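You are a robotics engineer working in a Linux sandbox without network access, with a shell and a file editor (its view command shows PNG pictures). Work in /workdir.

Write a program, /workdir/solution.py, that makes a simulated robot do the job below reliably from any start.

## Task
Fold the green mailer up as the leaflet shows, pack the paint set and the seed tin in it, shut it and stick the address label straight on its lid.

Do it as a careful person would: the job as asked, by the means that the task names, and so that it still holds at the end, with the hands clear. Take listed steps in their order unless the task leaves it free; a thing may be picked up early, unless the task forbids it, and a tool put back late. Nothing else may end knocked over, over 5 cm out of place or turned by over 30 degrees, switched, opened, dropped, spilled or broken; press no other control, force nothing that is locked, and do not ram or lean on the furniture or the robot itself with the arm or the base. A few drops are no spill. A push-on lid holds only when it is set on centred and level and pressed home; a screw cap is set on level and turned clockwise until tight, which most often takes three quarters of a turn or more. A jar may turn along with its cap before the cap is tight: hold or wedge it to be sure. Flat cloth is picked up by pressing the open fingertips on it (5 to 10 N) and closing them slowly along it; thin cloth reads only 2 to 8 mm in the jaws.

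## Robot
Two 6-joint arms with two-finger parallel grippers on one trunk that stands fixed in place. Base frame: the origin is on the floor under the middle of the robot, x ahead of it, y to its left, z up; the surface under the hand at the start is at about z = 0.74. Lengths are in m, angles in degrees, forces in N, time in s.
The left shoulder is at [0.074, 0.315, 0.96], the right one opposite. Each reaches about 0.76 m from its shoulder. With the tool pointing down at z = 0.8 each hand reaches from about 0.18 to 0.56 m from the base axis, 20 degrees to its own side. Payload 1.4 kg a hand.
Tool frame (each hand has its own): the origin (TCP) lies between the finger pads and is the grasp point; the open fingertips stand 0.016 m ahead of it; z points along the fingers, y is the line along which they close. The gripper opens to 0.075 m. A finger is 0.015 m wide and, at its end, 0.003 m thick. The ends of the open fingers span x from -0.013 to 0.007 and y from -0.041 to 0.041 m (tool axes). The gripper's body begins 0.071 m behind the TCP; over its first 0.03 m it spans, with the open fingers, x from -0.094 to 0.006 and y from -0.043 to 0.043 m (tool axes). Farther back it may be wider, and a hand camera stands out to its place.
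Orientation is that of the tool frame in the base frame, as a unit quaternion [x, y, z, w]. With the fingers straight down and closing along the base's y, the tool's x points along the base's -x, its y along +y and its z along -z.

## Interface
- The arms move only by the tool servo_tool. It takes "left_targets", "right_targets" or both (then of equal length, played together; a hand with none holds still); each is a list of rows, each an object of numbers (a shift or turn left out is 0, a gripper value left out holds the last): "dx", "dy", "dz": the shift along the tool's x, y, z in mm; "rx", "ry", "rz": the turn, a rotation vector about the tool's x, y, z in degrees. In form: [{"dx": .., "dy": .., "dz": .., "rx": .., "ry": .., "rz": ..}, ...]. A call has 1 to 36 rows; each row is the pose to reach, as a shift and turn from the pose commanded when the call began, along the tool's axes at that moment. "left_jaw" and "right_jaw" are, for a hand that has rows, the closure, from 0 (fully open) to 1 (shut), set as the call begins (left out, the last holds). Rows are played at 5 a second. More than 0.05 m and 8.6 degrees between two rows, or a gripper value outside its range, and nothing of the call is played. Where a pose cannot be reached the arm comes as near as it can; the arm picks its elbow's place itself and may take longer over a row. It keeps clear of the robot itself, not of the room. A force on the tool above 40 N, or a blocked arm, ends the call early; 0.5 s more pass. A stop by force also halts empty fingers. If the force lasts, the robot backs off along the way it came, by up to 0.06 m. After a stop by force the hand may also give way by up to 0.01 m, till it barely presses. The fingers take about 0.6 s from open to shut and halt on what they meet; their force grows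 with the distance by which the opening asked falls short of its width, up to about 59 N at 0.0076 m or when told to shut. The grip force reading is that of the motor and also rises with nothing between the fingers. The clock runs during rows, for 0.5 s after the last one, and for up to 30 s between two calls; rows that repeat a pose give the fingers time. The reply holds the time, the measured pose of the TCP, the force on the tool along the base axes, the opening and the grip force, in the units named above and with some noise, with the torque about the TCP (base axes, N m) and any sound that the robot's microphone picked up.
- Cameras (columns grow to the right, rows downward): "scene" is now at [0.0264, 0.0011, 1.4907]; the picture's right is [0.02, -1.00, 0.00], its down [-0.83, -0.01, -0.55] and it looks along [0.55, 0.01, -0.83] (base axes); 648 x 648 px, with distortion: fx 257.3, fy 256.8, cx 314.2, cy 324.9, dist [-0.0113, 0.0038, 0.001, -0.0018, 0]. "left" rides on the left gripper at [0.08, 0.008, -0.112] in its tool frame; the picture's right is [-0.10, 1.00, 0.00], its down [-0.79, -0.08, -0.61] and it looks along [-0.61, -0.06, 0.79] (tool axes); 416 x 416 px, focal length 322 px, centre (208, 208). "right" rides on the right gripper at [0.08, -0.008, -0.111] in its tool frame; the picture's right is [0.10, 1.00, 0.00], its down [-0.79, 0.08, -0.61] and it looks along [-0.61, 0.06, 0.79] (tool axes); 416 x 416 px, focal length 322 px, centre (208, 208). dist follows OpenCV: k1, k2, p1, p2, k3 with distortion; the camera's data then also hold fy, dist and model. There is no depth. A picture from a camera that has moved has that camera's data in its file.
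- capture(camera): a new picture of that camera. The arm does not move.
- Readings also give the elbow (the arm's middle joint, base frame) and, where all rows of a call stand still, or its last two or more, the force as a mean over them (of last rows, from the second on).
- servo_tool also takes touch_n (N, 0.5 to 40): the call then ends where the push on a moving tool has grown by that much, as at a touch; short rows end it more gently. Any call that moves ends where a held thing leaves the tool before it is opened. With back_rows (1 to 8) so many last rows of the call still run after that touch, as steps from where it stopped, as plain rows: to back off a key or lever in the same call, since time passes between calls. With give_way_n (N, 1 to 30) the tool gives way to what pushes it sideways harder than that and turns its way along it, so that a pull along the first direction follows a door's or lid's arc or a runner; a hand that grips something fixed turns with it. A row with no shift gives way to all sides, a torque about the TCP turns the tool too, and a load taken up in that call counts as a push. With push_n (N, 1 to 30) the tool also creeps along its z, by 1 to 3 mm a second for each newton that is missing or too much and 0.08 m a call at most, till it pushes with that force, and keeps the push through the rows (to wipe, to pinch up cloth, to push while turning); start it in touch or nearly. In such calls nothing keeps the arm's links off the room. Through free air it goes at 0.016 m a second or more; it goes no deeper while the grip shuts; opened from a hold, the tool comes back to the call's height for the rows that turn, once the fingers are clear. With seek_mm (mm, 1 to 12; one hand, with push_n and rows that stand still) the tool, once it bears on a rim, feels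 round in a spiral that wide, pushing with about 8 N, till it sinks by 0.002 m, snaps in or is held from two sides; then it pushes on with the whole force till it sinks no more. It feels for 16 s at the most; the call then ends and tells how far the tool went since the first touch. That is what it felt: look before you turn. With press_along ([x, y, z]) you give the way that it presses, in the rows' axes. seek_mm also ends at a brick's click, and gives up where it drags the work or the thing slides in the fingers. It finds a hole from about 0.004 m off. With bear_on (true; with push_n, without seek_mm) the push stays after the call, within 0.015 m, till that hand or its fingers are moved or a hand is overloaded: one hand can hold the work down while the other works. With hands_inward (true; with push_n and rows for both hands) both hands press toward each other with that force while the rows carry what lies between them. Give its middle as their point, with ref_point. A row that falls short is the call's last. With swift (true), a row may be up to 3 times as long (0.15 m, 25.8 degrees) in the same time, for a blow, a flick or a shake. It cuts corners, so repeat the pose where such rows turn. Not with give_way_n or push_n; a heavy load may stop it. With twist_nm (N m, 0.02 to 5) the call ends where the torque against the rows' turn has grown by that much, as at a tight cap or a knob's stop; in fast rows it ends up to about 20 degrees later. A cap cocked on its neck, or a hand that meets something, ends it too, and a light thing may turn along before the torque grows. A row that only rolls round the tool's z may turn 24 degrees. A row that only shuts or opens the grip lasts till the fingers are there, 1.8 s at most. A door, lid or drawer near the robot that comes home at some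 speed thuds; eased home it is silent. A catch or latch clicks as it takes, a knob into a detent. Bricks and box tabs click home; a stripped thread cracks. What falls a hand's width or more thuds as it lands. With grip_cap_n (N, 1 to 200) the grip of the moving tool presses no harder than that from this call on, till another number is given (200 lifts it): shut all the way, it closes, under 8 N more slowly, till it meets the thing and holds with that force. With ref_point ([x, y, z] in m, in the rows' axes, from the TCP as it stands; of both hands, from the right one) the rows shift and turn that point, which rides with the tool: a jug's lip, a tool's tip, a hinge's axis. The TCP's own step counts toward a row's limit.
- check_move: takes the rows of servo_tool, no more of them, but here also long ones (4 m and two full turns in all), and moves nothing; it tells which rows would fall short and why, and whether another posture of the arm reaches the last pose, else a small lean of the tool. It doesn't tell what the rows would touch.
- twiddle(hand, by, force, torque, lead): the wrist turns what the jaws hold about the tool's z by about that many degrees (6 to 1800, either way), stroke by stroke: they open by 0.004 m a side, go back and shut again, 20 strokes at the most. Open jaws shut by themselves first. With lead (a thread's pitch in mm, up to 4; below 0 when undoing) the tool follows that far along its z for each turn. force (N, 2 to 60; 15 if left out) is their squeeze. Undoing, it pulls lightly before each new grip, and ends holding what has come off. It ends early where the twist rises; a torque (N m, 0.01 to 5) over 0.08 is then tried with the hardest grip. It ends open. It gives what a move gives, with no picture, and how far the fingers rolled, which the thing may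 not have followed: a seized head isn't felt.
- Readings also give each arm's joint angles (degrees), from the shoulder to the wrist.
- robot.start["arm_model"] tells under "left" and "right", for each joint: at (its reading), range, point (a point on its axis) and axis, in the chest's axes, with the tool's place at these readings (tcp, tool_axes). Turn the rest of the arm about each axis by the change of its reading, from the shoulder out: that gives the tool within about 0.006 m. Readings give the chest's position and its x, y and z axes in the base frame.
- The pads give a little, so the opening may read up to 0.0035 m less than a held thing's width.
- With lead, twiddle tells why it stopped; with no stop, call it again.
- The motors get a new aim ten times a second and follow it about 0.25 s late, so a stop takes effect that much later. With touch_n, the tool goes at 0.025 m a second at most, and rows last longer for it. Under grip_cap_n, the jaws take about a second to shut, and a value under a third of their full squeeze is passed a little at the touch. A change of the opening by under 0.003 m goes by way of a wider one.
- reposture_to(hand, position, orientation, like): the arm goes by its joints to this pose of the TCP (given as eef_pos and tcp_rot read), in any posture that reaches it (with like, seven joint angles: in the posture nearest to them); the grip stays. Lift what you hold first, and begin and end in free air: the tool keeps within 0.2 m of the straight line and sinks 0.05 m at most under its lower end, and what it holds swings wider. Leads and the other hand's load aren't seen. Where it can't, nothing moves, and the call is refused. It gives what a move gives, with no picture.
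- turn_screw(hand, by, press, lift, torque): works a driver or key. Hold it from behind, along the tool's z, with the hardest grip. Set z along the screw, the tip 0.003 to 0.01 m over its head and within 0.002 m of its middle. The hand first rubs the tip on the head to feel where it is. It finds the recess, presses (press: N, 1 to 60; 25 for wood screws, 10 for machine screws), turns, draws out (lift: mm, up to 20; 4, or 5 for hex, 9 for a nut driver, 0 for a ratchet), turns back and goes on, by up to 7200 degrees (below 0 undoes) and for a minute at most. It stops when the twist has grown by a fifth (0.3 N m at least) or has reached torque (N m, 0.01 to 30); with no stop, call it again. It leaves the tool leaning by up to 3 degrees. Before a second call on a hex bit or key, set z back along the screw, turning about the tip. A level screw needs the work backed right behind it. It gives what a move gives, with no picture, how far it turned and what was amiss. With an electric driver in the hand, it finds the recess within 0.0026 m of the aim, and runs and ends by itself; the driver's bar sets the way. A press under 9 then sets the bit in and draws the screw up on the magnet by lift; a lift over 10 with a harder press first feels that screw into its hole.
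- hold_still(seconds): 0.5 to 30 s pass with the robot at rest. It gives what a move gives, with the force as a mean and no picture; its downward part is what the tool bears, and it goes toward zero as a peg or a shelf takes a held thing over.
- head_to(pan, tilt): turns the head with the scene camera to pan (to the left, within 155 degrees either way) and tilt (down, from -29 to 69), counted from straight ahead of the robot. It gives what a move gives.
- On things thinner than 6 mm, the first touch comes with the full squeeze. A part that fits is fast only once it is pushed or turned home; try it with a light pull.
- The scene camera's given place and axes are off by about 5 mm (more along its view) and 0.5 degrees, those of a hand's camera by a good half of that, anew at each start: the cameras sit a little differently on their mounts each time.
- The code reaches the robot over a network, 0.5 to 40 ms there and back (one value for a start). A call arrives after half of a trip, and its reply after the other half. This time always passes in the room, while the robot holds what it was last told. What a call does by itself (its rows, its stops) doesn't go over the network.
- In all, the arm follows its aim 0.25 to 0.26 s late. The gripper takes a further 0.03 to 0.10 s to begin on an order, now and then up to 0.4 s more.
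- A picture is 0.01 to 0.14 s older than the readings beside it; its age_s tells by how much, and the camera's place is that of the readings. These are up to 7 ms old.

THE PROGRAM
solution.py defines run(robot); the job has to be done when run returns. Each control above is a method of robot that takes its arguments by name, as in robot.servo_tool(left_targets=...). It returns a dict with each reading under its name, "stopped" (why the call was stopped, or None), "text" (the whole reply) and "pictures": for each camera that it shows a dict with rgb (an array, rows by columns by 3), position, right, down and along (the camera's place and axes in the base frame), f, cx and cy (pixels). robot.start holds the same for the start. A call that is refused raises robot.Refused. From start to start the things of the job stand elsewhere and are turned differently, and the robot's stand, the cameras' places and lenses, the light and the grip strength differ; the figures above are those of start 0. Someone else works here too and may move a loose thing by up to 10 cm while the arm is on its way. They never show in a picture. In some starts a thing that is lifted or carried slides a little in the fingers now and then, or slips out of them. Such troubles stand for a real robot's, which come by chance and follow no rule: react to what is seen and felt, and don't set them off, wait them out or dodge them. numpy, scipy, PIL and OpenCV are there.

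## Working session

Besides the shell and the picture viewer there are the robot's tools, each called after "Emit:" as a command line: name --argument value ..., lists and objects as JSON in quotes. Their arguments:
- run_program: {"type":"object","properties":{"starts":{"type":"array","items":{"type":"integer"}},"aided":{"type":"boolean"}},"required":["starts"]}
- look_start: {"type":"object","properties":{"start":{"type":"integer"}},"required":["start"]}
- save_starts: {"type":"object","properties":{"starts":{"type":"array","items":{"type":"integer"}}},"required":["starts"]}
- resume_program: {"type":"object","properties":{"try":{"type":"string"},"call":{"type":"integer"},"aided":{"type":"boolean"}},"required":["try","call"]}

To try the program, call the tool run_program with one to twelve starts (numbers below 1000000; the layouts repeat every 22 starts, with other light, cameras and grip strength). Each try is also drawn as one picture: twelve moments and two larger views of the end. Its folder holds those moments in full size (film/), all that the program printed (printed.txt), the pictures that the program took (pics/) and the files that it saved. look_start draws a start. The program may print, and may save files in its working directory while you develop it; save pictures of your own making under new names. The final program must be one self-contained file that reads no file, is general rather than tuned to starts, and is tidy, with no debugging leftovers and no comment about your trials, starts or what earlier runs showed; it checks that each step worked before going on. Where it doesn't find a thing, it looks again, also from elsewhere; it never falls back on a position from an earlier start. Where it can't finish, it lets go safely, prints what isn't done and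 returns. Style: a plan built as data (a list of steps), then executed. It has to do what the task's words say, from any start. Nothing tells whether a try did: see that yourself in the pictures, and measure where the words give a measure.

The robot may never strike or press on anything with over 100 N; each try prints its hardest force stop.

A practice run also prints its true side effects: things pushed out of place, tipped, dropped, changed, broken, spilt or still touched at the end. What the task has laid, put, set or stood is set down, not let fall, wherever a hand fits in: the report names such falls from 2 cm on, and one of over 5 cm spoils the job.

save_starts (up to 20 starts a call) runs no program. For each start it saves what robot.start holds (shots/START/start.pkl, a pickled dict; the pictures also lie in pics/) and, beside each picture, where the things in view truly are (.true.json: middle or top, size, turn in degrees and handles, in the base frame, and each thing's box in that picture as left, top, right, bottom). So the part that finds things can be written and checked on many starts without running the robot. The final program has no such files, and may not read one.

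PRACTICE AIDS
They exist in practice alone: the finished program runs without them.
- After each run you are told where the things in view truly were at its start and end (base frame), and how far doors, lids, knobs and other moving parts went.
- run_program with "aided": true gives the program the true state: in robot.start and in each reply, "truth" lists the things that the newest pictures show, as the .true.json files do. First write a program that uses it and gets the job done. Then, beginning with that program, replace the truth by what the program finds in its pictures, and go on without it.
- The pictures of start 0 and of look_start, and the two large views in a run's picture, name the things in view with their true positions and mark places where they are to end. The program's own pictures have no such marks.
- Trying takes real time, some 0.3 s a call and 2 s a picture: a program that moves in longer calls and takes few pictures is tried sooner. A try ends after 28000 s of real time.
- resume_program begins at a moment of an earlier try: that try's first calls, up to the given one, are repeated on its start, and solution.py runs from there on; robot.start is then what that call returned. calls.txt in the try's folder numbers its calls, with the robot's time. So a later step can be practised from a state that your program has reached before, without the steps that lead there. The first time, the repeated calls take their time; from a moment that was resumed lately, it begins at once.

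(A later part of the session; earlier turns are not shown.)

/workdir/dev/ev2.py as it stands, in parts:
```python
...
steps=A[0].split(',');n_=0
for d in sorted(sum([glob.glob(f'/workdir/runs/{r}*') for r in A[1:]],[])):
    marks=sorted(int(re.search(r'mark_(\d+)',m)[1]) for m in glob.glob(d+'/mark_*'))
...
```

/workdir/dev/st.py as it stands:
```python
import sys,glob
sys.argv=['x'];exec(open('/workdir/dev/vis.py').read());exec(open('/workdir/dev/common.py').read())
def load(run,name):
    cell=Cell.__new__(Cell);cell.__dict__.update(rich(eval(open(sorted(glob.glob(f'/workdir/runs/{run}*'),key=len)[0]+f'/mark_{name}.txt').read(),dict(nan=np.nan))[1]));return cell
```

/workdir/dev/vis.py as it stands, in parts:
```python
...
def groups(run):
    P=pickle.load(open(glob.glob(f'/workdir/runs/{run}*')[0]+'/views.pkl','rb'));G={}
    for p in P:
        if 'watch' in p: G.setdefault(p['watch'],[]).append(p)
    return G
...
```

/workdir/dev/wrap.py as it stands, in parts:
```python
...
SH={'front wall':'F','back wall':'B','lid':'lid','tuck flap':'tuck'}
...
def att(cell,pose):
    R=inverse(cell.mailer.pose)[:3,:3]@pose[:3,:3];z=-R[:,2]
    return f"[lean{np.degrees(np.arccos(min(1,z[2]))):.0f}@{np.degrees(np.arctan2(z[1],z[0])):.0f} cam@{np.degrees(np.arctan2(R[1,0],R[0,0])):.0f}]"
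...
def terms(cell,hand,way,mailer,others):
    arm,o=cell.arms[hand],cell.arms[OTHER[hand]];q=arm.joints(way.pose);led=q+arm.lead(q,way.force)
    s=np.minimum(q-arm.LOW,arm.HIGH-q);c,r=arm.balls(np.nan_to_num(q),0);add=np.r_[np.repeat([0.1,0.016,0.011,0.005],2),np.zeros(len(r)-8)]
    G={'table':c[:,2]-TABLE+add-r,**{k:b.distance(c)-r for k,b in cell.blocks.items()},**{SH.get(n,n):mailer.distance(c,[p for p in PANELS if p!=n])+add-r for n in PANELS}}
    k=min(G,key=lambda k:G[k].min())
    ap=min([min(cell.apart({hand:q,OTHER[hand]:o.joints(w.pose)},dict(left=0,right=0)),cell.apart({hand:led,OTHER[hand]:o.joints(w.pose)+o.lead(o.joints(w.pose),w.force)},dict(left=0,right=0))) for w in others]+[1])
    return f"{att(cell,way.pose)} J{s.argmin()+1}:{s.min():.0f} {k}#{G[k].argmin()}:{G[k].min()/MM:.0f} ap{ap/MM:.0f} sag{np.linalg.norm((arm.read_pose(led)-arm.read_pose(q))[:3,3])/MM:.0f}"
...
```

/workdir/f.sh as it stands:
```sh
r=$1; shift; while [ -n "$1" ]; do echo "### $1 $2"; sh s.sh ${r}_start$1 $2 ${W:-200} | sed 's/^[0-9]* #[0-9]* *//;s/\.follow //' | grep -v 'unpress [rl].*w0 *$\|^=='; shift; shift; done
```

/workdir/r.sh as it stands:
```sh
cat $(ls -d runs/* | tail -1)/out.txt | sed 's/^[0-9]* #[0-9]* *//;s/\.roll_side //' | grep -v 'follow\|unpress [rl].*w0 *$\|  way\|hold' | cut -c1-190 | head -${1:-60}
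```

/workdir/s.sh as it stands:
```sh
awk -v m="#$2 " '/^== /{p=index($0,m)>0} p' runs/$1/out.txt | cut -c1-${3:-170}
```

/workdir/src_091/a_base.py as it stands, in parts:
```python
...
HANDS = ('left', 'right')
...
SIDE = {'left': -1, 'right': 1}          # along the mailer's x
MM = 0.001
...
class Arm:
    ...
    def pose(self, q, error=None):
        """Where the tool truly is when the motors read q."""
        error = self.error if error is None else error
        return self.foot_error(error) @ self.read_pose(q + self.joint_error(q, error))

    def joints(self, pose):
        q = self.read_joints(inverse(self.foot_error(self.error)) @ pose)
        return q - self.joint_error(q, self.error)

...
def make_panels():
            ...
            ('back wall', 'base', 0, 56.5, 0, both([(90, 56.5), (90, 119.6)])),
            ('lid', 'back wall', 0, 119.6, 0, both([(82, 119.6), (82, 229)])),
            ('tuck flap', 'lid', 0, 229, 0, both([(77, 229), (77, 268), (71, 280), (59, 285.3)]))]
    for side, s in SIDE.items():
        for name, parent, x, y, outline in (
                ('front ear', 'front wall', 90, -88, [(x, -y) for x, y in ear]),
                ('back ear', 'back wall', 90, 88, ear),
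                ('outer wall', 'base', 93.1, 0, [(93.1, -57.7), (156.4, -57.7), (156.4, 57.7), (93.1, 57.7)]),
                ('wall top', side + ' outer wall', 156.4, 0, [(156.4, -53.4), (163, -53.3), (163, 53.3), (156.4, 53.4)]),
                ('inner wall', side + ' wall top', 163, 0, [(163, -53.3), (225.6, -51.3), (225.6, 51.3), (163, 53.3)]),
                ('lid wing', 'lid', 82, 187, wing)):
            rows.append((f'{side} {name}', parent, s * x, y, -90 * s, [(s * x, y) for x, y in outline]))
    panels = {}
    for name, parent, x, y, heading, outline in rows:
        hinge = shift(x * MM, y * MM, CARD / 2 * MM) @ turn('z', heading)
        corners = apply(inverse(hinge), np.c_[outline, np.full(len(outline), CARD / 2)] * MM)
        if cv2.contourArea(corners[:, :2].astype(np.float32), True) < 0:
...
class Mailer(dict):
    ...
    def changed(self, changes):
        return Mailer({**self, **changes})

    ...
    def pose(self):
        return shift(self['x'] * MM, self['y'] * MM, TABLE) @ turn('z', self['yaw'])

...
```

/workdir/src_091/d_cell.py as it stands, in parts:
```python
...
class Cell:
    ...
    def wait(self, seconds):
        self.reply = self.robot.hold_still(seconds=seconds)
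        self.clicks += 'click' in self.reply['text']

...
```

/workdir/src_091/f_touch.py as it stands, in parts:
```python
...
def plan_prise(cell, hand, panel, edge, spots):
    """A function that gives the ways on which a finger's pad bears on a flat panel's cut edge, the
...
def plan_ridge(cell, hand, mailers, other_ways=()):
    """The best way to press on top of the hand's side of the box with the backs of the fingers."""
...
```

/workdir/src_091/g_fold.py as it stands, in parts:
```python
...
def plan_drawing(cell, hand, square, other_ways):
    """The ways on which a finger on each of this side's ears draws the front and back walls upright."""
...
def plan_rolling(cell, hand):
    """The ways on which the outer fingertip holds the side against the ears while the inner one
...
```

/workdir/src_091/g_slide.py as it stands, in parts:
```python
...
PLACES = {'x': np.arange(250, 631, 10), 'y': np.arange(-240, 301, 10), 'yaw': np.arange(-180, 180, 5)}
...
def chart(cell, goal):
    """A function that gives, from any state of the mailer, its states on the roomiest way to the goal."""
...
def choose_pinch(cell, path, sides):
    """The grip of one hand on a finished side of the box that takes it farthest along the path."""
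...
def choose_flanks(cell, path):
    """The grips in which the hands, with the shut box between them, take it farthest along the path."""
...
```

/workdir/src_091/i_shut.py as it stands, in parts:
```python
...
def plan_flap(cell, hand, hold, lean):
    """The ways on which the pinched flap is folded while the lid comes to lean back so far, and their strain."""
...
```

```bash
cd /workdir; cat > tmp/t3.py <<'E'
exec(open('/workdir/dev/st.py').read())
for s,n in ((5,1030),(7,813)):
    cell=load(f'091_start{s}',n);W,c,sq=plan_rolling(cell,'left')
    print(s,{SH.get(k,k):round(v) for k,v in cell.mailer.items()},c,plan_drawing(cell,'right',sq,W[-3:])[1])
    for w in W[:4]: print('  ',terms(cell,'left',w,cell.mailer,[]),cell.arms['left'].joints(w.pose))
cell=load('091_start4',1473);print({SH.get(k,k):round(v) for k,v in cell.mailer.items()})
hold,c=plan_ridge(cell,'right',[cell.mailer]);print(c,[plan_flap(cell,'left',hold,l)[1] for l in (3,8,13,18)])
print({k:((b.pose[:2,3]/MM).round(),np.round(np.array(b.size)/MM)) for k,b in cell.blocks.items()})
E
python3 tmp/t3.py; grep -A8 '#1455' runs/091_start4/out.txt | cut -c1-150; grep -B3 '#1455 fold' runs/091_start4/out.txt | cut -c1-150; cat src/g_slide.py
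```

```text
5 {'x': 417, 'y': 52, 'yaw': -94, 'F': 69, 'B': 66, 'lid': 0, 'tuck': 3, 'Lfe': 88, 'Lbe': 86, 'Lo': 59, 'Li': 31, 'Lw': 30, 'Rfe': 86, 'Rbe': 81, 'Ro': -1, 'Ri': 25, 'Rw': 0, 'Lt': 32} 0.19779870030715185 99.0
   [lean62@-127 cam@-53] J3:22 Li#3:40 ap1000 sag0 [  4.   28.6 148.3 -50.4  37.4 -33.7]
   [lean62@-127 cam@-53] J3:20 Li#9:-5 ap1000 sag5 [ -6.9  27.8 149.7 -55.2  28.6 -41.4]
   [lean61@-126 cam@-54] J3:21 Li#11:-9 ap1000 sag23 [-11.   27.2 149.3 -54.3  24.1 -42. ]
   [lean53@-118 cam@-62] J3:23 Li#12:-7 ap1000 sag32 [-17.3  21.3 146.8 -40.9  11.1 -34.1]
7 {'x': 398, 'y': 30, 'yaw': -96, 'F': 69, 'B': 61, 'lid': 0, 'tuck': 2, 'Lfe': 90, 'Lbe': 87, 'Lo': 61, 'Li': 42, 'Lw': 30, 'Rfe': 85, 'Rbe': 85, 'Ro': -1, 'Ri': 23, 'Rw': 1, 'Lt': 32} 0.19235127758069429 99.0
   [lean62@-127 cam@-53] J3:21 Li#3:41 ap1000 sag0 [  0.6  28.8 148.9 -49.2  34.9 -35.9]
   [lean62@-127 cam@-53] J3:20 Li#7:-1 ap1000 sag5 [-10.1  28.2 150.  -53.9  26.2 -43.4]
   [lean61@-126 cam@-54] J3:20 Li#9:-7 ap1000 sag22 [-14.1  27.5 149.6 -53.   21.7 -44. ]
   [lean53@-118 cam@-62] J3:23 Li#10:-9 ap1000 sag31 [-20.4  21.6 147.2 -39.5   8.7 -36. ]
{'x': 397, 'y': 36, 'yaw': -112, 'F': 86, 'B': 84, 'lid': -2, 'tuck': 2, 'Lfe': 90, 'Lbe': 90, 'Lo': 90, 'Li': 180, 'Lw': 88, 'Rfe': 90, 'Rbe': 90, 'Ro': 90, 'Ri': 180, 'Rw': 91, 'Lt': 90, 'Rt': 90}
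0.3694701375046945 [np.float64(99.01859504132231), np.float64(99.13223140495867), np.float64(99.34917355371901), np.float64(99.6694214876033)]
{'stand': (array([0., 0.]), array([ 325., 1000.,  200.])), 'mast': (array([-20.,   0.]), array([160., 140., 800.])), 'leaflet': (array([808.,  68.]), array([100., 440., 320.])), 'shirt': (array([ 655., -435.]), array([173., 260., 140.])), 'board': (array([373., 502.]), array([130., 180.,   9.])), 'label': (array([ 393., -249.]), array([50., 76.,  0.])), 'feeder': (array([ 438., -257.]), array([120., 118.,  75.]))}
== 1977s #1455 fold_flap left 
  strain 99.0 -> slide 430 -10 -90 
  seen |
While trying to crease the tuck flap: the hands have no room for it
  at Trouble prepare
1987 #1464  .let_go l[-171,-124,197] e[1,-1,-1] F[0.2,-0.3,0.2] w15 
1988 #1466  .let_go r[197,52,224] e[-1,-1,-1] F[1.3,0.2,0.5] w15 
  seen |
  seen |
1962 #1444  .stroke r[107,35,125] e[0,-1,0] F[1.4,-0.4,-0.6] w0 
1965 #1446  .unpress l[-5,-9,33] e[0,1,1] F[0.2,0.3,-0.7] w0 
  seen Rw=90 |
== 1977s #1455 fold_flap left 


# -------------------------------------------------------------------------------------- sliding

PLACES = {'x': np.arange(250, 631, 10), 'y': np.arange(-240, 301, 10), 'yaw': np.arange(-180, 180, 5)}
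SLIDING_SPOTS = MM * np.array([(s * x, y, CARD) for s in (1, -1) for x, y in (
    (125, 20), (125, -20), (190, 0), (50, 0), (50, -88), (50, 88), (45, 150), (45, 200), (35, 255))])


def clearances(cell):
    """For all PLACES of the mailer: how far it stays from other things, and its weight from the table's edge."""
    points = placed(cell.mailer.stack(), RIM_PANEL, RIM_POINT)[::3]
    points = apply(turn('z', PLACES['yaw']) @ inverse(cell.mailer.pose), points)[..., :2] / MM
    steps = np.arange(-600, 1000, 5)
    floor = np.stack(np.meshgrid(steps * MM, steps * MM, TABLE + 5 * MM, indexing='ij'), -1)[:, :, 0]
    free = np.min([block.distance(floor) for block in cell.blocks.values()], 0)
    rows, columns = [((PLACES[key] - steps[0]) // 5) for key in 'xy']
    room = np.stack([np.min([free[np.ix_(rows + i, columns + j)] for i, j in np.round(turned / 5).astype(int)], 0)
                     for turned in points], -1)
    return room, np.broadcast_to((PLACES['x'][:, None, None] + points[..., 0].mean(1)) * MM - cell.table_edge, room.shape)


def chart(cell, goal):
    """A function that gives, from any state of the mailer, its states on the roomiest way to the goal."""
    def index(mailer):
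        return np.array([np.abs(wrap(values - mailer[key], 360 if key == 'yaw' else 1e4)).argmin() for key, values in PLACES.items()])

    room, footing = clearances(cell)
    toll = 3 * lack(room, 0.01, 0.035) + 30 * lack(room, -0.003, 0.008) + 10 * lack(footing, 0.04, 0.08)
    toll[[0, -1]] = toll[:, [0, -1]] = 1e6
    moves = np.indices((3, 3, 3)).reshape(3, -1).T - 1
    lengths = np.linalg.norm(moves * (1, 1, 1.5), axis=1)
    to_go, last = np.full(toll.shape, 1e12), None
    to_go[tuple(index(goal))] = 0
    while not np.array_equal(to_go, last):
        last, to_go = to_go, np.minimum(to_go, grey_erosion(to_go, structure=-lengths.reshape(3, 3, 3), mode='wrap') + toll)

    def path_from(start):
        trail = [index(start)]
        while to_go[tuple(trail[-1] % toll.shape)] > 0:
            ahead = to_go[tuple(((trail[-1] + moves) % toll.shape).T)]
            trail.append(trail[-1] + moves[(ahead + np.where(lengths, lengths, np.inf)).argmin()])
        path = np.array([[values[0] + i * (values[1] - values[0]) for i, values in zip(place, PLACES.values())] for place in trail], float)
        ends = [(mailer['x'], mailer['y'], near[2] + wrap(mailer['yaw'] - near[2])) for mailer, near in ((start, path[0]), (goal, path[-1]))]
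        path = uniform_filter1d(np.vstack([[ends[0]] * 2, path[1:-1], [ends[1]] * 2]), 3, axis=0, mode='nearest')
        return [start.changed(dict(zip(PLACES, place))) for place in path]

    return path_from


def towing_strain(cell, hand, poses, mailer):
    arm = cell.arms[hand]
    return (strain(cell, hand, poses, -6 * UP, [mailer], skip=cell.locked) + lack(arm.slack(arm.joints(above(poses, 40))), 4, 14)
            + lack(apply(poses, TIP)[:, 0] - cell.table_edge, 0.02, 0.04))


def worth_of(cell, hand, grips, path):
    """How far along the path, and how easily, the hand can keep each grip (a pose in the mailer's frame)."""
    costs = np.array([towing_strain(cell, hand, state.pose @ grips, state) for state in path])
    return (np.cumprod(costs < 1.2, 0) * (1 - costs / 3))[3:].sum(0)


def choose_pinch(cell, path, sides):
    """The grip of one hand on a finished side of the box that takes it farthest along the path."""
    options = []
    for side in sides:
        grips = np.array([shift(SIDE[side] * 90 * MM, 0, 56 * MM) @ turn('z', roll) @ DOWN @ turn('y', -tilt)
                          for roll in (90, -90) for tilt in (20, 10, 30, 40, 50)])
        for hand in HANDS:
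            options += zip(worth_of(cell, hand, grips, path), [{hand: Way(grip, -1.5 * UP, 36)} for grip in grips])
    return max(options, key=lambda option: option[0])


def choose_fingertips(cell, path):
    """The grips in which both hands' fingertips, pressed on the card, take it farthest along the path."""
    mailer, middle, options = cell.mailer, path[len(path) // 3].pose, []
    spots = SLIDING_SPOTS[mailer.distance(apply(mailer.pose, SLIDING_SPOTS)) < 3 * MM]
    for hand in HANDS:
        x, y, _ = (spots - apply(inverse(middle), cell.arms[hand].foot[:3, 3])).T
        grips = np.vstack([shift(spots) @ turn('z', np.degrees(np.arctan2(y, x))) @ turn('x', SIDE[hand] * lean) @ DOWN
                           @ turn('y', -tilt) @ shift(0, 0, -16 * MM) for lean in (0, 15) for tilt in range(10, 51, 10)])
        options.append(list(zip(worth_of(cell, hand, grips, path), grips)))
    pairs = [(min(a_worth, b_worth) * np.interp(np.linalg.norm((a - b)[:2, 3]), (0.08, 0.18, 0.35), (0, 0.3, 1)), dict(zip(HANDS, (a, b))))
             for a_worth, a in options[0] for b_worth, b in options[1]]
    best, poses = (0, {}), np.array([state.pose for state in path])
    for worth, grips in sorted(pairs, key=lambda pair: -pair[0]):
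        if worth <= best[0]:
            break
        apart = cell.apart({hand: cell.arms[hand].joints(poses @ grips[hand]) for hand in HANDS}, dict.fromkeys(HANDS, 0))
        best = max(best, (worth * np.cumprod(~(apart < 0.025)).mean(), grips), key=lambda pair: pair[0])
    return best[0], {hand: Way(grip, -6 * UP) for hand, grip in best[1].items()}


def choose_flanks(cell, path):
    """The grips in which the hands, with the shut box between them, take it farthest along the path."""
    worths, grips = [], {}
    for hand, s in SIDE.items():
        attitudes = ATTITUDES[(s * ATTITUDES[:, 0, 2] < -0.6) & (ATTITUDES[:, 2, 2] < -0.5)]
        poses = shift(s * 97 * MM, 0, 35 * MM) @ attitudes @ shift(-TIP)
        worth = worth_of(cell, hand, poses, path)
        worths.append(worth.max())
        grips[hand] = Way(poses[worth.argmax()], np.array([-5 * s, 0, 0]))
    return min(worths), grips


def miss(mailer, goal):
    """How far the mailer is from its goal; under 1 it has arrived."""
    return max(np.hypot(goal['x'] - mailer['x'], goal['y'] - mailer['y']) / 10, abs(wrap(goal['yaw'] - mailer['yaw'])) / 4)


def tow(cell, grips, path_from):
    """Takes the mailer along its path, looking after each short move, for as long as the grips (ways
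    in the mailer's frame) last."""
    def force(hand):
        return cell.mailer.pose[:3, :3] @ grips[hand].force

    def clear(hand, pose):
        return shift(-unit(force(hand)) * (24 + grips[hand].opening / 2) * MM) @ pose

    poses = {hand: cell.mailer.pose @ grip.pose for hand, grip in grips.items()}
    for hand, pose in poses.items():
        cell.travel(hand, clear(hand, pose), grips[hand].opening)
    cell.move({hand: [pose] for hand, pose in poses.items()}, speed=0.04)
    cell.move({hand: [Way(pose, force(hand))] * 3 for hand, pose in poses.items()}, jaws=dict.fromkeys(grips, 0), grip_cap_n=40)
    slips = dict.fromkeys(grips, np.zeros(3))
    for count in range(15):
        path = path_from(cell.mailer)
        ahead = path[3]
        poses = {hand: ahead.pose @ shift(slips[hand]) @ grip.pose for hand, grip in grips.items()}
        joints = {**cell.aim, **{hand: cell.arms[hand].joints(pose) for hand, pose in poses.items()}}
        worst = max(towing_strain(cell, hand, pose[None], ahead)[0] for hand, pose in poses.items())
        if count and (miss(cell.mailer, path[-1]) < 0.6 or worst > 1.5 or cell.apart(joints) < 0.02
                      or max(map(np.linalg.norm, slips.values())) > 0.04):
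            break
        forces = {hand: force(hand) - 0.45 * force(hand)[2] * unit(apply(pose, TIP) - apply(cell.aimed(hand), TIP))
                  for hand, pose in poses.items()}
        try:
            cell.move({hand: [Way(cell.aimed(hand), forces[hand]), Way(poses[hand], forces[hand])] for hand in grips})
        except Trouble:
            break
        cell.mailer = fit_mailer([cell.look('scene')], path[2], [])
        slips = {hand: apply(inverse(cell.mailer.pose) @ poses[hand], TIP) - apply(grip.pose, TIP) for hand, grip in grips.items()}
    cell.move({hand: [cell.pose(hand)] * 2 + [clear(hand, cell.pose(hand))] for hand in grips},
              jaws={hand: grip.opening for hand, grip in grips.items()})


def slide(cell, goal):
    """Slides the mailer over the table to the goal, or as near to it as it will go."""
    path_from, left = chart(cell, goal), [np.inf] * 2
    sides = [side for side in SIDE if side + ' inner wall' in cell.locked]
    while miss(cell.mailer, goal) > 1:
        path = path_from(cell.mailer)
        if cell.mailer['lid'] > 30:
            worth, grips = choose_flanks(cell, path[:12])
        else:
            worth, grips = choose_pinch(cell, path[:30], sides) if sides else choose_fingertips(cell, path[:12])
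        if not worth or len(path) >= min(left[:-1]):
            return
        left.append(len(path))
        tow(cell, grips, path_from)
        cell.mailer = fit_mailer([cell.look('scene')], cell.mailer, [])
```

```bash
cd /workdir; sed -n '/^class Arm/,/^class Block\|^Panel\|^# ---/p' src/a_base.py | head -120; cat > tmp/t3.py <<'E'
exec(open('/workdir/dev/st.py').read())
_bw=best_ways
def best_ways(cell,hand,options,*a,**k):
    if hand=='right' and len(options[0])==2:
        for o in options[::2]: print('  ',att(cell,o[0].pose),round(o[0].opening),*[cell.arms[hand].joints(w.pose) for w in o])
    return _bw(cell,hand,options,*a,**k)
for s,n in ((5,1030),(7,813)):
    cell=load(f'091_start{s}',n);W,c,sq=plan_rolling(cell,'left')
    print(s,plan_drawing(cell,'right',sq,W[-3:])[1])
    print({k:((b.pose[:2,3]/MM).round()) for k,b in cell.blocks.items() if k in('feeder','board')})
print(cell.arms['right'].LOW,cell.arms['right'].HIGH)
cell=load('091_start4',1473);path=chart(cell,cell.mailer.changed(dict(x=430,y=-10,yaw=-90)))(cell.mailer)
print(choose_flanks(cell,path[:12])[0],choose_pinch(cell,path,HANDS)[0])
E
python3 tmp/t3.py
```

```text
class Arm:
    """Kinematics and shape of one arm. Joint angles are in degrees and alike for both arms.

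    `error` holds what the motors' readings miss: 6 joint offsets, the shift (mm) and tilt of the
    arm's foot, the shift (mm) and turn of the hand's camera, and 4 joints' sag per N m."""

    AXES = (2, 1, 1, 1, 0, 2)
    LOW = np.array([-140, -80, 22, -85, -85, -114])
    HIGH = np.array([140, 112, 170, 85, 85, 114])
    STIFFNESS = np.radians([80, 80, 80, 10, 10, 10])        # N m a degree, of the motors
    GIVE = np.array([0.15, 0.06, 0.07, 0.5, 0.6, 0.5])      # degrees an N m, beyond the motors
    FRICTION = np.array([0.13, 0.38, 0.22, 0.15, 0.12, 0.15])   # degrees by which a joint lags
    SPREAD = np.array([2.5] * 6 + [10, 10, 5, 0.7, 0.7] + [2.5] * 3 + [0.5] * 3 + [0.1, 0.1, 0.3, 0.3])
    # Balls (x, y, z, radius in mm, tool frame) that fill one shut finger and the gripper's body.
    FINGER = np.array([(0, 1.5, 12, 3), (-3, 2, 3, 5), (-8, 2.5, -9, 7), (-14, 4, -24, 10),
                       (-8, 6, -46, 8), (-30, 6, -42, 11), (-52, 6, -52, 10)])
    BODY = np.array([(x, y, -82, 14) for x in (-6, -82) for y in (-32, -11, 11, 32)] +
                    [(-44, -18, -85, 27), (-44, 18, -85, 27), (-44, 0, -125, 34), (15, 0, -121, 9),
                     (40, 0, -121, 9), (62, 0, -121, 10), (87, 0, -121, 23), (-44, 0, -170, 38),
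                     (-88, 0, -112, 20), (-78, 0, -60, 17)])

    def __init__(self, hand):
        self.foot = shift(0.06, -0.3 * SIDE[hand], 0.96)
        self.error = np.zeros(len(self.SPREAD))
        self.load = []                   # balls that fill what the hand carries

    def links(self, q):
        q = np.moveaxis(np.asarray(q, float), -1, 0)
        frames = [self.foot @ turn('z', q[0])]
        frames.append(frames[-1] @ shift(0.02, 0, 0) @ turn('y', q[1]))
        frames.append(frames[-1] @ shift(0, 0, 0.264) @ turn('y', q[2]))
        frames.append(frames[-1] @ shift(-0.06, 0, 0.245) @ turn('y', q[3]))
        frames.append(frames[-1] @ shift(0, 0, 0.074) @ turn('x', q[4]))
        frames.append(frames[-1] @ turn('z', q[5]))
        frames.append(frames[-1] @ shift(0.044, 0, 0.1663))
        return frames

    def read_pose(self, q):
        return self.links(q)[-1]

    def read_joints(self, pose):
        """Joint angles at which the motors read this pose; NaN where it is too far away."""
        wrist = apply(pose, (-0.044, 0, -0.1663)) - self.foot[:3, 3]
        swing = np.degrees(np.arctan2(wrist[..., 1], wrist[..., 0]))
        m = turn('z', -swing) @ pose
        pitch = np.arctan2(m[..., 0, 2], m[..., 2, 2]) % (2 * np.pi)
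        out = np.hypot(wrist[..., 0], wrist[..., 1]) - 0.02 - 0.074 * np.sin(pitch)
        up = wrist[..., 2] - 0.074 * np.cos(pitch)
        upper, fore = 0.264, np.hypot(0.06, 0.245)
        with np.errstate(invalid='ignore'):
            bend = np.arccos((out ** 2 + up ** 2 - upper ** 2 - fore ** 2) / (2 * upper * fore))
        shoulder = np.arctan2(out, up) - np.arctan2(fore * np.sin(bend), upper + fore * np.cos(bend))
        elbow = bend + np.arctan2(0.06, 0.245)
        rest = (shoulder, elbow, pitch - shoulder - elbow, -np.arcsin(np.clip(m[..., 1, 2], -1, 1)),
                np.arctan2(m[..., 1, 0], m[..., 1, 1]))
        return np.stack([swing] + [np.degrees(a) for a in rest], -1)

    @staticmethod
    def levers(frames, point):
        """Torque on each joint for a unit force at the point: (..., 6, 3)."""
        return np.stack([np.cross(f[..., :3, axis], point - f[..., :3, 3])
                         for f, axis in zip(frames, Arm.AXES)], -2)

    def joint_error(self, q, error):
        frames = self.links(q)
        weight = -self.levers(frames, apply(frames[5], (0, 0, 0.04)))[..., 2] * [0, 22, 18, 11, 9, 0]
        return error[:6] + weight * (self.GIVE + np.r_[0, error[17:21], 0])

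    def foot_error(self, error):
        return self.foot @ rigid(error[6:9] * MM, [*error[9:11], 0]) @ inverse(self.foot)

    def pose(self, q, error=None):
        """Where the tool truly is when the motors read q."""
        error = self.error if error is None else error
        return self.foot_error(error) @ self.read_pose(q + self.joint_error(q, error))

    def joints(self, pose):
        q = self.read_joints(inverse(self.foot_error(self.error)) @ pose)
        return q - self.joint_error(q, self.error)

    def slack(self, q):
        """Degrees to the nearest end of a joint's range."""
        return np.nan_to_num(np.minimum(q - self.LOW, self.HIGH - q).min(-1), nan=-90)

    def lead(self, q, force):
        """How far the command must lie beyond q for the fingertips to push with this force."""
        frames = self.links(q)
        torque = (self.levers(frames, apply(frames[-1], (0, 0, 0.012))) * np.asarray(force)[..., None, :]).sum(-1)
        return torque * (1 / self.STIFFNESS + self.GIVE)

    def push(self, q, command):
        """The force with which the fingertips push, from how far the joints trail their command."""
        frames = self.links(q)
        weight = 1 / np.array([0.4, 0.6, 0.6, 0.07, 0.07, 0.07])
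        levers = self.levers(frames, apply(frames[-1], (0, 0, 0.012)))
        return np.linalg.lstsq(levers * weight[:, None], (command - q) * self.STIFFNESS * weight, rcond=None)[0]

    def haste(self, q, step):
        """The force that the motors would read if their aim jumped by this step."""
        frames = self.links(q)
        axes = [frame[:3, axis] for frame, axis in zip(frames, self.AXES)]
        return np.linalg.norm(np.linalg.solve(np.c_[self.levers(frames, frames[-1][:3, 3]), axes],
                                              step * self.STIFFNESS)[:3])

    def balls(self, q, opening):
        """Centres and radii of balls that fill the arm: fingers in pairs from their tips, then the rest."""
        frames = self.links(q + self.joint_error(q, self.error))
        finger = self.FINGER + [0, opening / 2, 0, 0]
        hand = np.vstack([np.stack([finger, finger * [1, -1, 1, 1]], 1).reshape(-1, 4), self.BODY, *self.load]) * MM
        wrist = np.array([(-0.072, 0, 0.075, 0.042), (-0.05, 0, 0.03, 0.036), (0, 0, 0, 0.048)])
        fore = np.array([(-0.06, 0, z, 0.038) for z in (0.2, 0.15, 0.1, 0.05)] + [(0, 0, 0, 0.055)])
        parts = ((frames[6], hand), (frames[3], wrist), (frames[2], fore))
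        foot = self.foot_error(self.error)
        return (np.concatenate([apply(foot @ f, b[:, :3]) for f, b in parts], -2),
                np.concatenate([b[:, 3] for _, b in parts]))


# --------------------------------------------------------------------------------------- mailer
   [lean40@-0 cam@-180] 81 [ 17.8  38.8 110.3  17.9 -38.  114.5] [ 17.9  40.2 111.   15.8 -38.  114.6]
   [lean45@-0 cam@180] 81 [ 16.6  40.  112.3  12.7 -42.8 114.8] [ 16.6  41.5 112.8  10.6 -42.8 114.9]
   [lean25@-0 cam@-180] 81 [ 22.3  37.4 102.8  32.5 -23.7 115.5] [ 22.4  38.6 103.7  30.4 -23.7 115.6]
5 99.0
{'board': array([395., 369.]), 'feeder': array([ 460., -259.])}
   [lean40@-0 cam@180] 85 [ 17.   31.2 123.8   7.4 -38.3 119.6] [ 17.3  32.5 125.3   4.4 -38.2 120. ]
   [lean45@-0 cam@180] 85 [ 15.6  32.7 125.8   1.9 -43.1 119.8] [ 15.9  34.2 127.1  -1.1 -43.  120.2]
   [lean25@-0 cam@180] 85 [ 22.1  29.2 116.3  22.7 -24.  121.1] [ 22.4  30.2 118.1  19.9 -24.  121.4]
7 99.0
{'board': array([667., 435.]), 'feeder': array([ 526., -279.])}
[-140  -80   22  -85  -85 -114] [140 112 170  85  85 114]
4.36693383853263 0.0
```

```bash
cd /workdir; for a in "15 650" "0 625" "0 668" "16 583"; do W=100 sh f.sh 091 $a | grep -v 'press\|let_go' | sed 's/ w42 l.*//;s/^.prise //' | head -12; done
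```

```text
### 15 650
  strain 1.2 (2s)
r[210,4,15] e[-7,2,7] F[-1.0,4.6,-11.1] w42 
r[191,-9,11] e[-14,-12,-5] F[-0.2,0.5,-1.5] w42 
r[140,3,37] e[-66,0,23] F[-0.9,0.9,-1.3]
r[217,3,31] e[-4,1,4] F[-0.4,2.7,-4.6]
r[210,3,13] e[-8,1,6] F[-0.7,3.5,-9.8] w42 
r[192,-6,11] e[-13,-9,-3] F[-0.4,0.2,-1.7] w42 
r[176,2,21] e[-29,0,7] F[-0.3,0.4,-0.9]
r[219,1,33] e[-1,-2,0] F[0.2,0.9,-1.6]
  seen Ri=-3 |
  seen |
### 0 625
  strain 0.6 
r[220,-4,6] e[2,-7,-1] F[-1.4,2.9,-8.6] w42 
r[217,-3,6] e[12,-7,-2] F[-6.2,2.1,-8.6] w43 
r[193,0,12] e[-13,-3,5] F[-11.9,3.1,-7.4] w43 l[-38,-3,3] e[3,-3,-2] F[4.8,0.0,-18
r[144,-7,62] e[-45,-10,7] F[-1.2,-0.1,-1.0] w42 
.wait l[-37,-3,3] e[3,-3,-2] F[4.8,0.0,-18.2] w0 r[144,-7,62] e[-46,-10,7] F[-1.0,-0.1,-1
r[222,2,25] e[1,-1,-1] F[0.1,-0.7,1.3]
r[221,-4,6] e[4,-7,-1] F[-1.3,3.1,-8.8] w42 
r[218,-4,6] e[13,-7,-2] F[-6.4,3.2,-9.9] w43 
r[196,3,12] e[-10,0,6] F[-5.4,3.1,-7.4] w43 l[-38,-3,3] e[3,-3,-2] F[4.8,0.0,-18.1
r[153,-2,67] e[-24,-5,2] F[0.1,-0.2,0.2] w42 
### 0 668
  strain 0.6 
r[220,-2,6] e[3,-5,-1] F[-1.1,2.3,-6.8] w42 
r[216,-2,6] e[10,-5,-2] F[-5.8,1.4,-7.3] w43 
r[193,0,11] e[-12,-4,5] F[-11.7,2.7,-6.7] w43 l[-18,-4,4] e[2,-4,-1] F[4.8,0.2,-18
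r[174,-2,57] e[-16,-5,2] F[-8.5,0.6,-6.1] w43 
.wait l[-18,-4,4] e[2,-4,-1] F[4.8,0.2,-18.3] w0 r[174,-1,57] e[-16,-5,2] F[-8.5,0.6,-6.2
r[223,1,24] e[1,-2,-2] F[0.5,-1.1,2.3]
r[220,-1,7] e[3,-4,0] F[-1.0,1.7,-6.4] w42 
r[195,0,8] e[-11,-3,1] F[-1.1,0.2,-2.5] w42 
r[194,0,9] e[-12,-3,3] F[-3.8,1.5,-3.0]
r[164,0,60] e[-12,-3,1] F[-2.5,-0.2,-1.6] w43 
### 16 583
  strain 0.2 
   stop 1068.5 stopped in row 4 (right hand): the force on the tool passed its limit at 40 N (the re
r[220,-3,6] e[2,-7,-1] F[-0.9,1.9,-6.2] w41 
r[216,-3,5] e[11,-6,-2] F[-6.3,1.9,-6.7] w42 
r[196,-1,9] e[-9,-5,3] F[-12.0,2.0,-5.1]
r[150,-11,55] e[-42,-14,1] F[-1.1,0.2,-1.0] w42 
.wait l[-38,-3,4] e[2,-3,-2] F[4.7,-0.3,-17.6] w0 r[149,-11,55] e[-42,-15,1] F[-0.9,0.0,-
r[222,3,24] e[1,0,-2] F[0.3,-0.8,2.2]
r[220,-2,6] e[2,-6,0] F[-1.2,2.0,-6.4] w42 
r[213,-3,6] e[7,-6,-2] F[-5.6,1.9,-6.2] w42 
r[198,-3,8] e[-7,-6,2] F[-5.4,2.5,-4.9]
```

```bash
cd /workdir; cat > dev/pr.py <<'E'
import sys,re,glob
A=sys.argv[1:]
exec(open('/workdir/dev/st.py').read())
for d in sorted(sum([glob.glob(f'/workdir/runs/{r}*') for r in A],[])):
    T=open(d+'/out.txt').read().split('== ')
    for b in T:
        m=re.match(r'\d+s #(\d+) prise_side (\w+)',b)
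        if not m or m[2]!='right': continue
        h=m[2];R=re.findall(rf'\.prise {h[0]}\[(-?\d+),(-?\d+),(-?\d+)\] e\[(-?\d+),\S+,(-?\d+)\] F\[(\S+),\S+,(\S+)\]',b)
        cell=load(d[14:],m[1])
        s=re.search(r'slide (\d+) (-?\d+) (-?\d+)',b)
        if s: cell.mailer=cell.mailer.changed(dict(zip(PLACES,map(int,s.groups()))))
        way=plan_prise(cell,h,h+' wall top',(SIDE[h]*225.6,0),[(-SIDE[h]*40,0)])[0]
        w=re.findall(r'\.wait.*',b);i=re.search(r'[LR]i=(\d+)',w[0]) if w else None
        print(d[14:].replace('_start','/'),round(cell.mailer['y']),att(cell,way(0).pose),' | '.join(f'{abs(int(r[0]))},{r[2]} F{abs(float(r[5])):.0f},{float(r[6]):.0f}' for r in R[:4]),i and i[1],'FAILED'*('FAILED' in b))
E
python3 dev/pr.py 087 091
```

```text
087/11 -38 [lean13@-52 cam@-91] 218,5 F4,-5 | 196,9 F11,-3 | 181,51 F10,-5 | 222,24 F0,0 43 
087/13 10 [lean41@-81 cam@-97] 221,12 F7,-20 | 142,31 F2,-3 | 101,49 F0,-1 | 209,32 F2,-1 None FAILED
087/13 7 [lean41@-81 cam@-97] 223,12 F8,-20 | 141,28 F0,0 | 96,43 F0,1 | 209,33 F1,-4 None FAILED
087/13 7 [lean41@-81 cam@-97] 221,12 F7,-20 | 196,9 F13,-8 | 180,53 F9,-6 | 220,24 F0,-2 45 
087/14 -42 [lean21@-69 cam@-93] 216,8 F5,-8 | 199,10 F12,-5 | 182,54 F9,-5 | 221,24 F0,2 46 
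087/17 2 [lean36@-79 cam@-96] 215,7 F4,-8 | 197,10 F12,-6 | 180,55 F9,-7 | 221,25 F0,1 46 
087/18 80 [lean31@-76 cam@-95] 218,7 F5,-12 | 195,11 F13,-7 | 138,72 F2,-2 | 222,25 F0,2 None FAILED
087/18 80 [lean41@-81 cam@-97] 219,7 F6,-12 | 195,11 F12,-5 | 177,57 F10,-7 | 222,25 F0,2 48 
087/2 51 [lean36@-79 cam@-96] 216,6 F4,-7 | 197,9 F12,-4 | 182,50 F9,-5 | 222,25 F0,1 43 
087/20 -34 [lean36@-79 cam@-96] 213,7 F4,-9 | 198,9 F12,-6 | 157,55 F4,-4 | 221,26 F0,0 6 
087/3 -35 [lean13@-52 cam@-91] 215,8 F4,-7 | 148,23 F1,-2 | 102,46 F0,-1 | 222,25 F0,0 None FAILED
087/3 -35 [lean13@-52 cam@-91] 213,8 F4,-7 | 148,23 F1,-2 | 103,45 F0,0 | 222,25 F0,-0 None FAILED
087/3 -36 [lean13@-52 cam@-91] 212,7 F3,-6 | 197,9 F11,-2 | 181,52 F10,-6 | 223,23 F0,2 45 
087/5 10 [lean26@-73 cam@-94] 220,7 F5,-10 | 195,10 F11,-3 | 181,53 F10,-5 | 223,25 F0,1 43 
087/6 -35 [lean17@-63 cam@-92] 217,6 F4,-7 | 198,9 F12,-3 | 183,52 F9,-5 | 221,23 F0,2 44 
087/8 -17 [lean26@-73 cam@-94] 216,8 F4,-8 | 198,10 F12,-4 | 182,54 F9,-5 | 222,24 F0,2 47 
087/9 50 [lean21@-69 cam@-93] 220,6 F4,-9 | 198,10 F11,-3 | 129,73 F0,-0 | 223,25 F0,1 2 FAILED
087/9 55 [lean26@-73 cam@-94] 216,6 F4,-8 | 196,11 F12,-4 | 143,68 F3,-2 | 222,26 F0,-0 70 
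091/0 11 [lean36@-79 cam@-96] 220,7 F2,-12 | 217,6 F7,-11 | 193,11 F12,-8 | 141,61 F0,-1 2 FAILED
091/0 15 [lean31@-76 cam@-95] 220,6 F1,-9 | 217,6 F6,-9 | 193,12 F12,-7 | 144,62 F1,-1 None FAILED
091/0 19 [lean31@-76 cam@-95] 220,6 F1,-7 | 216,6 F6,-7 | 193,11 F12,-7 | 174,57 F8,-6 50 
091/1 47 [lean31@-76 cam@-95] 222,6 F1,-6 | 218,5 F6,-6 | 195,7 F11,-3 | 183,47 F9,-4 38 
091/10 -30 [lean13@-52 cam@-91] 218,6 F0,-4 | 202,7 F3,-2 | 195,8 F11,-2 | 178,51 F10,-5 44 
091/11 -42 [lean13@-52 cam@-91] 219,6 F0,-5 | 206,6 F3,-3 | 198,9 F11,-2 | 183,51 F10,-5 43 
091/12 -10 [lean13@-52 cam@-91] 218,6 F0,-4 | 202,6 F3,-3 | 199,8 F11,-2 | 183,50 F10,-4 45 
091/15 30 [lean41@-81 cam@-97] 210,14 F1,-10 | 193,11 F1,-3 | 141,36 F2,-2 | 217,30 F0,-4 None FAILED
091/15 28 [lean41@-81 cam@-97] 210,15 F1,-11 | 191,11 F0,-2 | 140,37 F1,-1 | 217,31 F0,-5 None FAILED
091/15 28 [lean41@-81 cam@-97] 210,14 F1,-12 | 192,12 F0,-0 | 140,37 F0,0 | 217,30 F0,-4 None FAILED
091/15 28 [lean41@-81 cam@-97] 210,13 F1,-9 | 191,11 F0,-1 | 140,35 F0,0 | 217,29 F0,-3 None FAILED
091/16 -13 [lean26@-73 cam@-94] 220,6 F1,-6 | 216,5 F6,-7 | 196,9 F12,-5 | 150,55 F1,-1 None FAILED
091/16 -11 [lean26@-73 cam@-94] 220,6 F1,-6 | 202,7 F3,-4 | 197,9 F12,-4 | 160,54 F4,-1 62 
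091/19 -12 [lean13@-52 cam@-91] 219,6 F0,-4 | 201,7 F3,-3 | 198,7 F11,-1 | 183,49 F10,-4 42 
091/21 -11 [lean13@-52 cam@-91] 219,5 F0,-4 | 201,6 F2,-3 | 197,7 F11,-2 | 182,49 F10,-5 43 
091/4 60 [lean41@-81 cam@-97] 220,8 F2,-11 | 215,8 F6,-10 | 196,11 F12,-6 | 180,55 F9,-5 46 
091/5 20 [lean26@-73 cam@-94] 220,9 F2,-9 | 210,9 F4,-6 | 197,10 F11,-2 | 184,51 F10,-4 40 
091/7 30 [lean13@-52 cam@-91] 220,5 F0,-4 | 201,6 F2,-2 | 197,7 F11,-1 | 183,49 F10,-4 43 
```

```bash
cd /workdir; for s in 21 1 10 12; do n=$(grep -m1 '== .*tuck_flap' runs/091_start$s/out.txt | sed 's/.*#\([0-9]*\).*/\1/'); grep -B2 "#$n tuck" runs/091_start$s/out.txt | grep seen | cut -c1-100; W=140 sh f.sh 091 $s $n | sed 's/^.push_flap //;s/ r\[[-0-9]*,\([-0-9]*\),[-0-9]*\] e\[[-0-9,]*\] F\[[-0-9.]*,\([-0-9.]*\),[-0-9.]*\] w0/ r\1 \2/' | grep -v '^.tow' | head -$([ $s = 21 ] && echo 17 || echo 14) | tail -n $([ $s = 21 ] && echo 17 || echo 9); done
```

```text
  seen x=400 yaw=-93 lid=44 tuck=66 |
### 21 1327
  strain 1.4 
l[-6,-37,155] e[-1,-1,-3] F[-0.5,-0.3,0.8] w68 r66 -0.0 
l[-8,-31,137] e[-3,-2,-4] F[-0.2,0.5,0.3] w68 r62 -0.5 x=399 lid=45 tuck=73
l[-9,-30,133] e[-4,2,-1] F[0.1,1.4,-1.0] w68 r60 -1.3 tuck=80
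l[-9,-24,126] e[-4,6,-1] F[-0.1,1.5,-0.1] w68 r60 -2.1 lid=50 tuck=90
l[-7,-20,123] e[-2,5,1] F[-0.1,2.6,-0.8] w69 r60 -2.6 lid=58
l[-7,-24,115] e[-1,0,0] F[0.1,3.6,-1.4] w62 r60 -2.6 lid=63 tuck=93
l[-6,-29,108] e[-1,-4,-2] F[0.7,4.6,-2.1] w54 r61 -2.5 lid=66 tuck=90
l[-6,-35,99] e[-1,-5,-3] F[0.9,5.3,-2.5] w47 r62 -2.5 x=401 lid=71 tuck=84
l[-4,-39,92] e[1,-6,-4] F[-0.2,4.5,-1.3] w47 r63 -2.6 lid=73 tuck=82
l[-4,-43,83] e[1,-8,-7] F[-1.1,3.5,-0.2] w47 r64 -2.9 x=403
l[-4,-47,82] e[1,-6,-4] F[0.2,3.9,-2.2] w42 r66 -1.8 tuck=84
l[-7,-52,81] e[-2,-4,-5] F[-0.4,0.2,-0.6] w37 r68 -0.3 x=405 F=88 lid=75 tuck=79
l[-8,-56,77] e[-2,-4,-7] F[-0.4,-0.3,-1.0] w30 r70 -0.2 lid=78 tuck=72
l[-5,-58,117] e[0,1,3] F[1.3,1.5,-1.8] w36 r68 -0.4 lid=57 tuck=70
.unpress r66 -0.3 tuck=72
  seen F=85 lid=41 tuck=66 | Lt+10 doubt28
l[-8,-25,126] e[-4,4,1] F[0.4,2.0,-0.9] w68 r61 -1.8 tuck=90
l[-8,-18,122] e[-4,7,1] F[0.3,2.3,-0.6] w68 r61 -2.6 tuck=102
l[-8,-19,116] e[-3,4,1] F[0.2,3.0,-1.0] w61 r61 -2.6 lid=48 tuck=108
l[-8,-22,110] e[-3,3,1] F[0.6,3.4,-1.4] w54 r61 -2.2 lid=51 tuck=112
l[-8,-27,102] e[-3,3,1] F[-0.1,2.7,-0.8] w48 r62 -2.3 lid=56 tuck=114
l[-8,-30,95] e[-3,2,0] F[-0.1,2.5,-0.8] w47 r62 -2.1 lid=60
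l[-8,-34,85] e[-3,0,-3] F[-0.6,1.5,0.0] w47 r62 -1.9 lid=66 tuck=110
l[-8,-38,83] e[-3,2,-1] F[0.2,1.4,-0.8] w40 r62 -1.5 lid=68 tuck=111
l[-7,-51,80] e[-2,-3,-5] F[0.2,0.2,-1.6] w37 r67 -0.1 lid=73 tuck=100
  seen lid=43 tuck=65 Rw=108 | Rw+20
l[-11,-19,129] e[-6,5,-2] F[0.2,1.9,-1.0] w68 r62 -2.1 x=394 yaw=-83 lid=49 tuck=9
l[-11,-16,124] e[-5,4,-2] F[0.5,2.4,-1.1] w68 r61 -2.4 lid=54 tuck=98
l[-10,-17,116] e[-5,2,-3] F[0.7,3.0,-1.0] w62 r61 -2.4 lid=56 tuck=105
l[-10,-20,110] e[-5,0,-3] F[1.1,3.8,-1.8] w54 r62 -2.3 lid=59 tuck=110
l[-10,-25,103] e[-5,1,-2] F[0.8,3.4,-1.5] w47 r62 -2.0 lid=63 tuck=112
l[-10,-29,95] e[-4,0,-5] F[-0.4,2.7,0.1] w47 r62 -2.3 lid=68 tuck=110
l[-10,-32,89] e[-4,0,-4] F[-0.5,2.7,0.3] w47 r62 -1.7 lid=71 tuck=108
l[-10,-40,83] e[-5,-2,-7] F[-0.6,1.8,0.3] w42 r64 -1.5 lid=74 tuck=101
l[-10,-48,83] e[-5,-2,-7] F[-0.9,-1.1,0.2] w37 r70 -0.2 
  seen lid=44 tuck=67 | doubt26
l[-8,-20,129] e[-3,4,-1] F[-0.2,1.8,-0.2] w68 r63 -2.1 tuck=93
l[-8,-14,124] e[-3,5,-1] F[-0.2,1.7,0.1] w68 r63 -2.5 tuck=102
l[-7,-14,117] e[-2,5,-1] F[-0.5,1.8,0.4] w61 r62 -2.5 lid=50 tuck=110
l[-7,-17,112] e[-2,3,-1] F[-0.1,2.3,-0.4] w54 r62 -2.1 lid=52 tuck=113
l[-7,-23,106] e[-2,2,1] F[0.6,3.2,-1.7] w47 r63 -2.2 lid=56
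l[-7,-27,98] e[-2,2,-1] F[0.1,2.7,-1.0] w47 r63 -2.2 lid=61
l[-7,-30,91] e[-2,1,-2] F[0.2,2.6,-0.8] w47 r63 -1.9 lid=65 tuck=110
l[-6,-35,89] e[-1,2,0] F[-0.7,0.6,-0.3] w40 r64 -1.6 lid=68 tuck=113
l[-8,-50,83] e[-3,-4,-6] F[0.2,0.2,-1.3] w37 r71 -0.3 x=411 y=-3 lid=74 tuck=97
```

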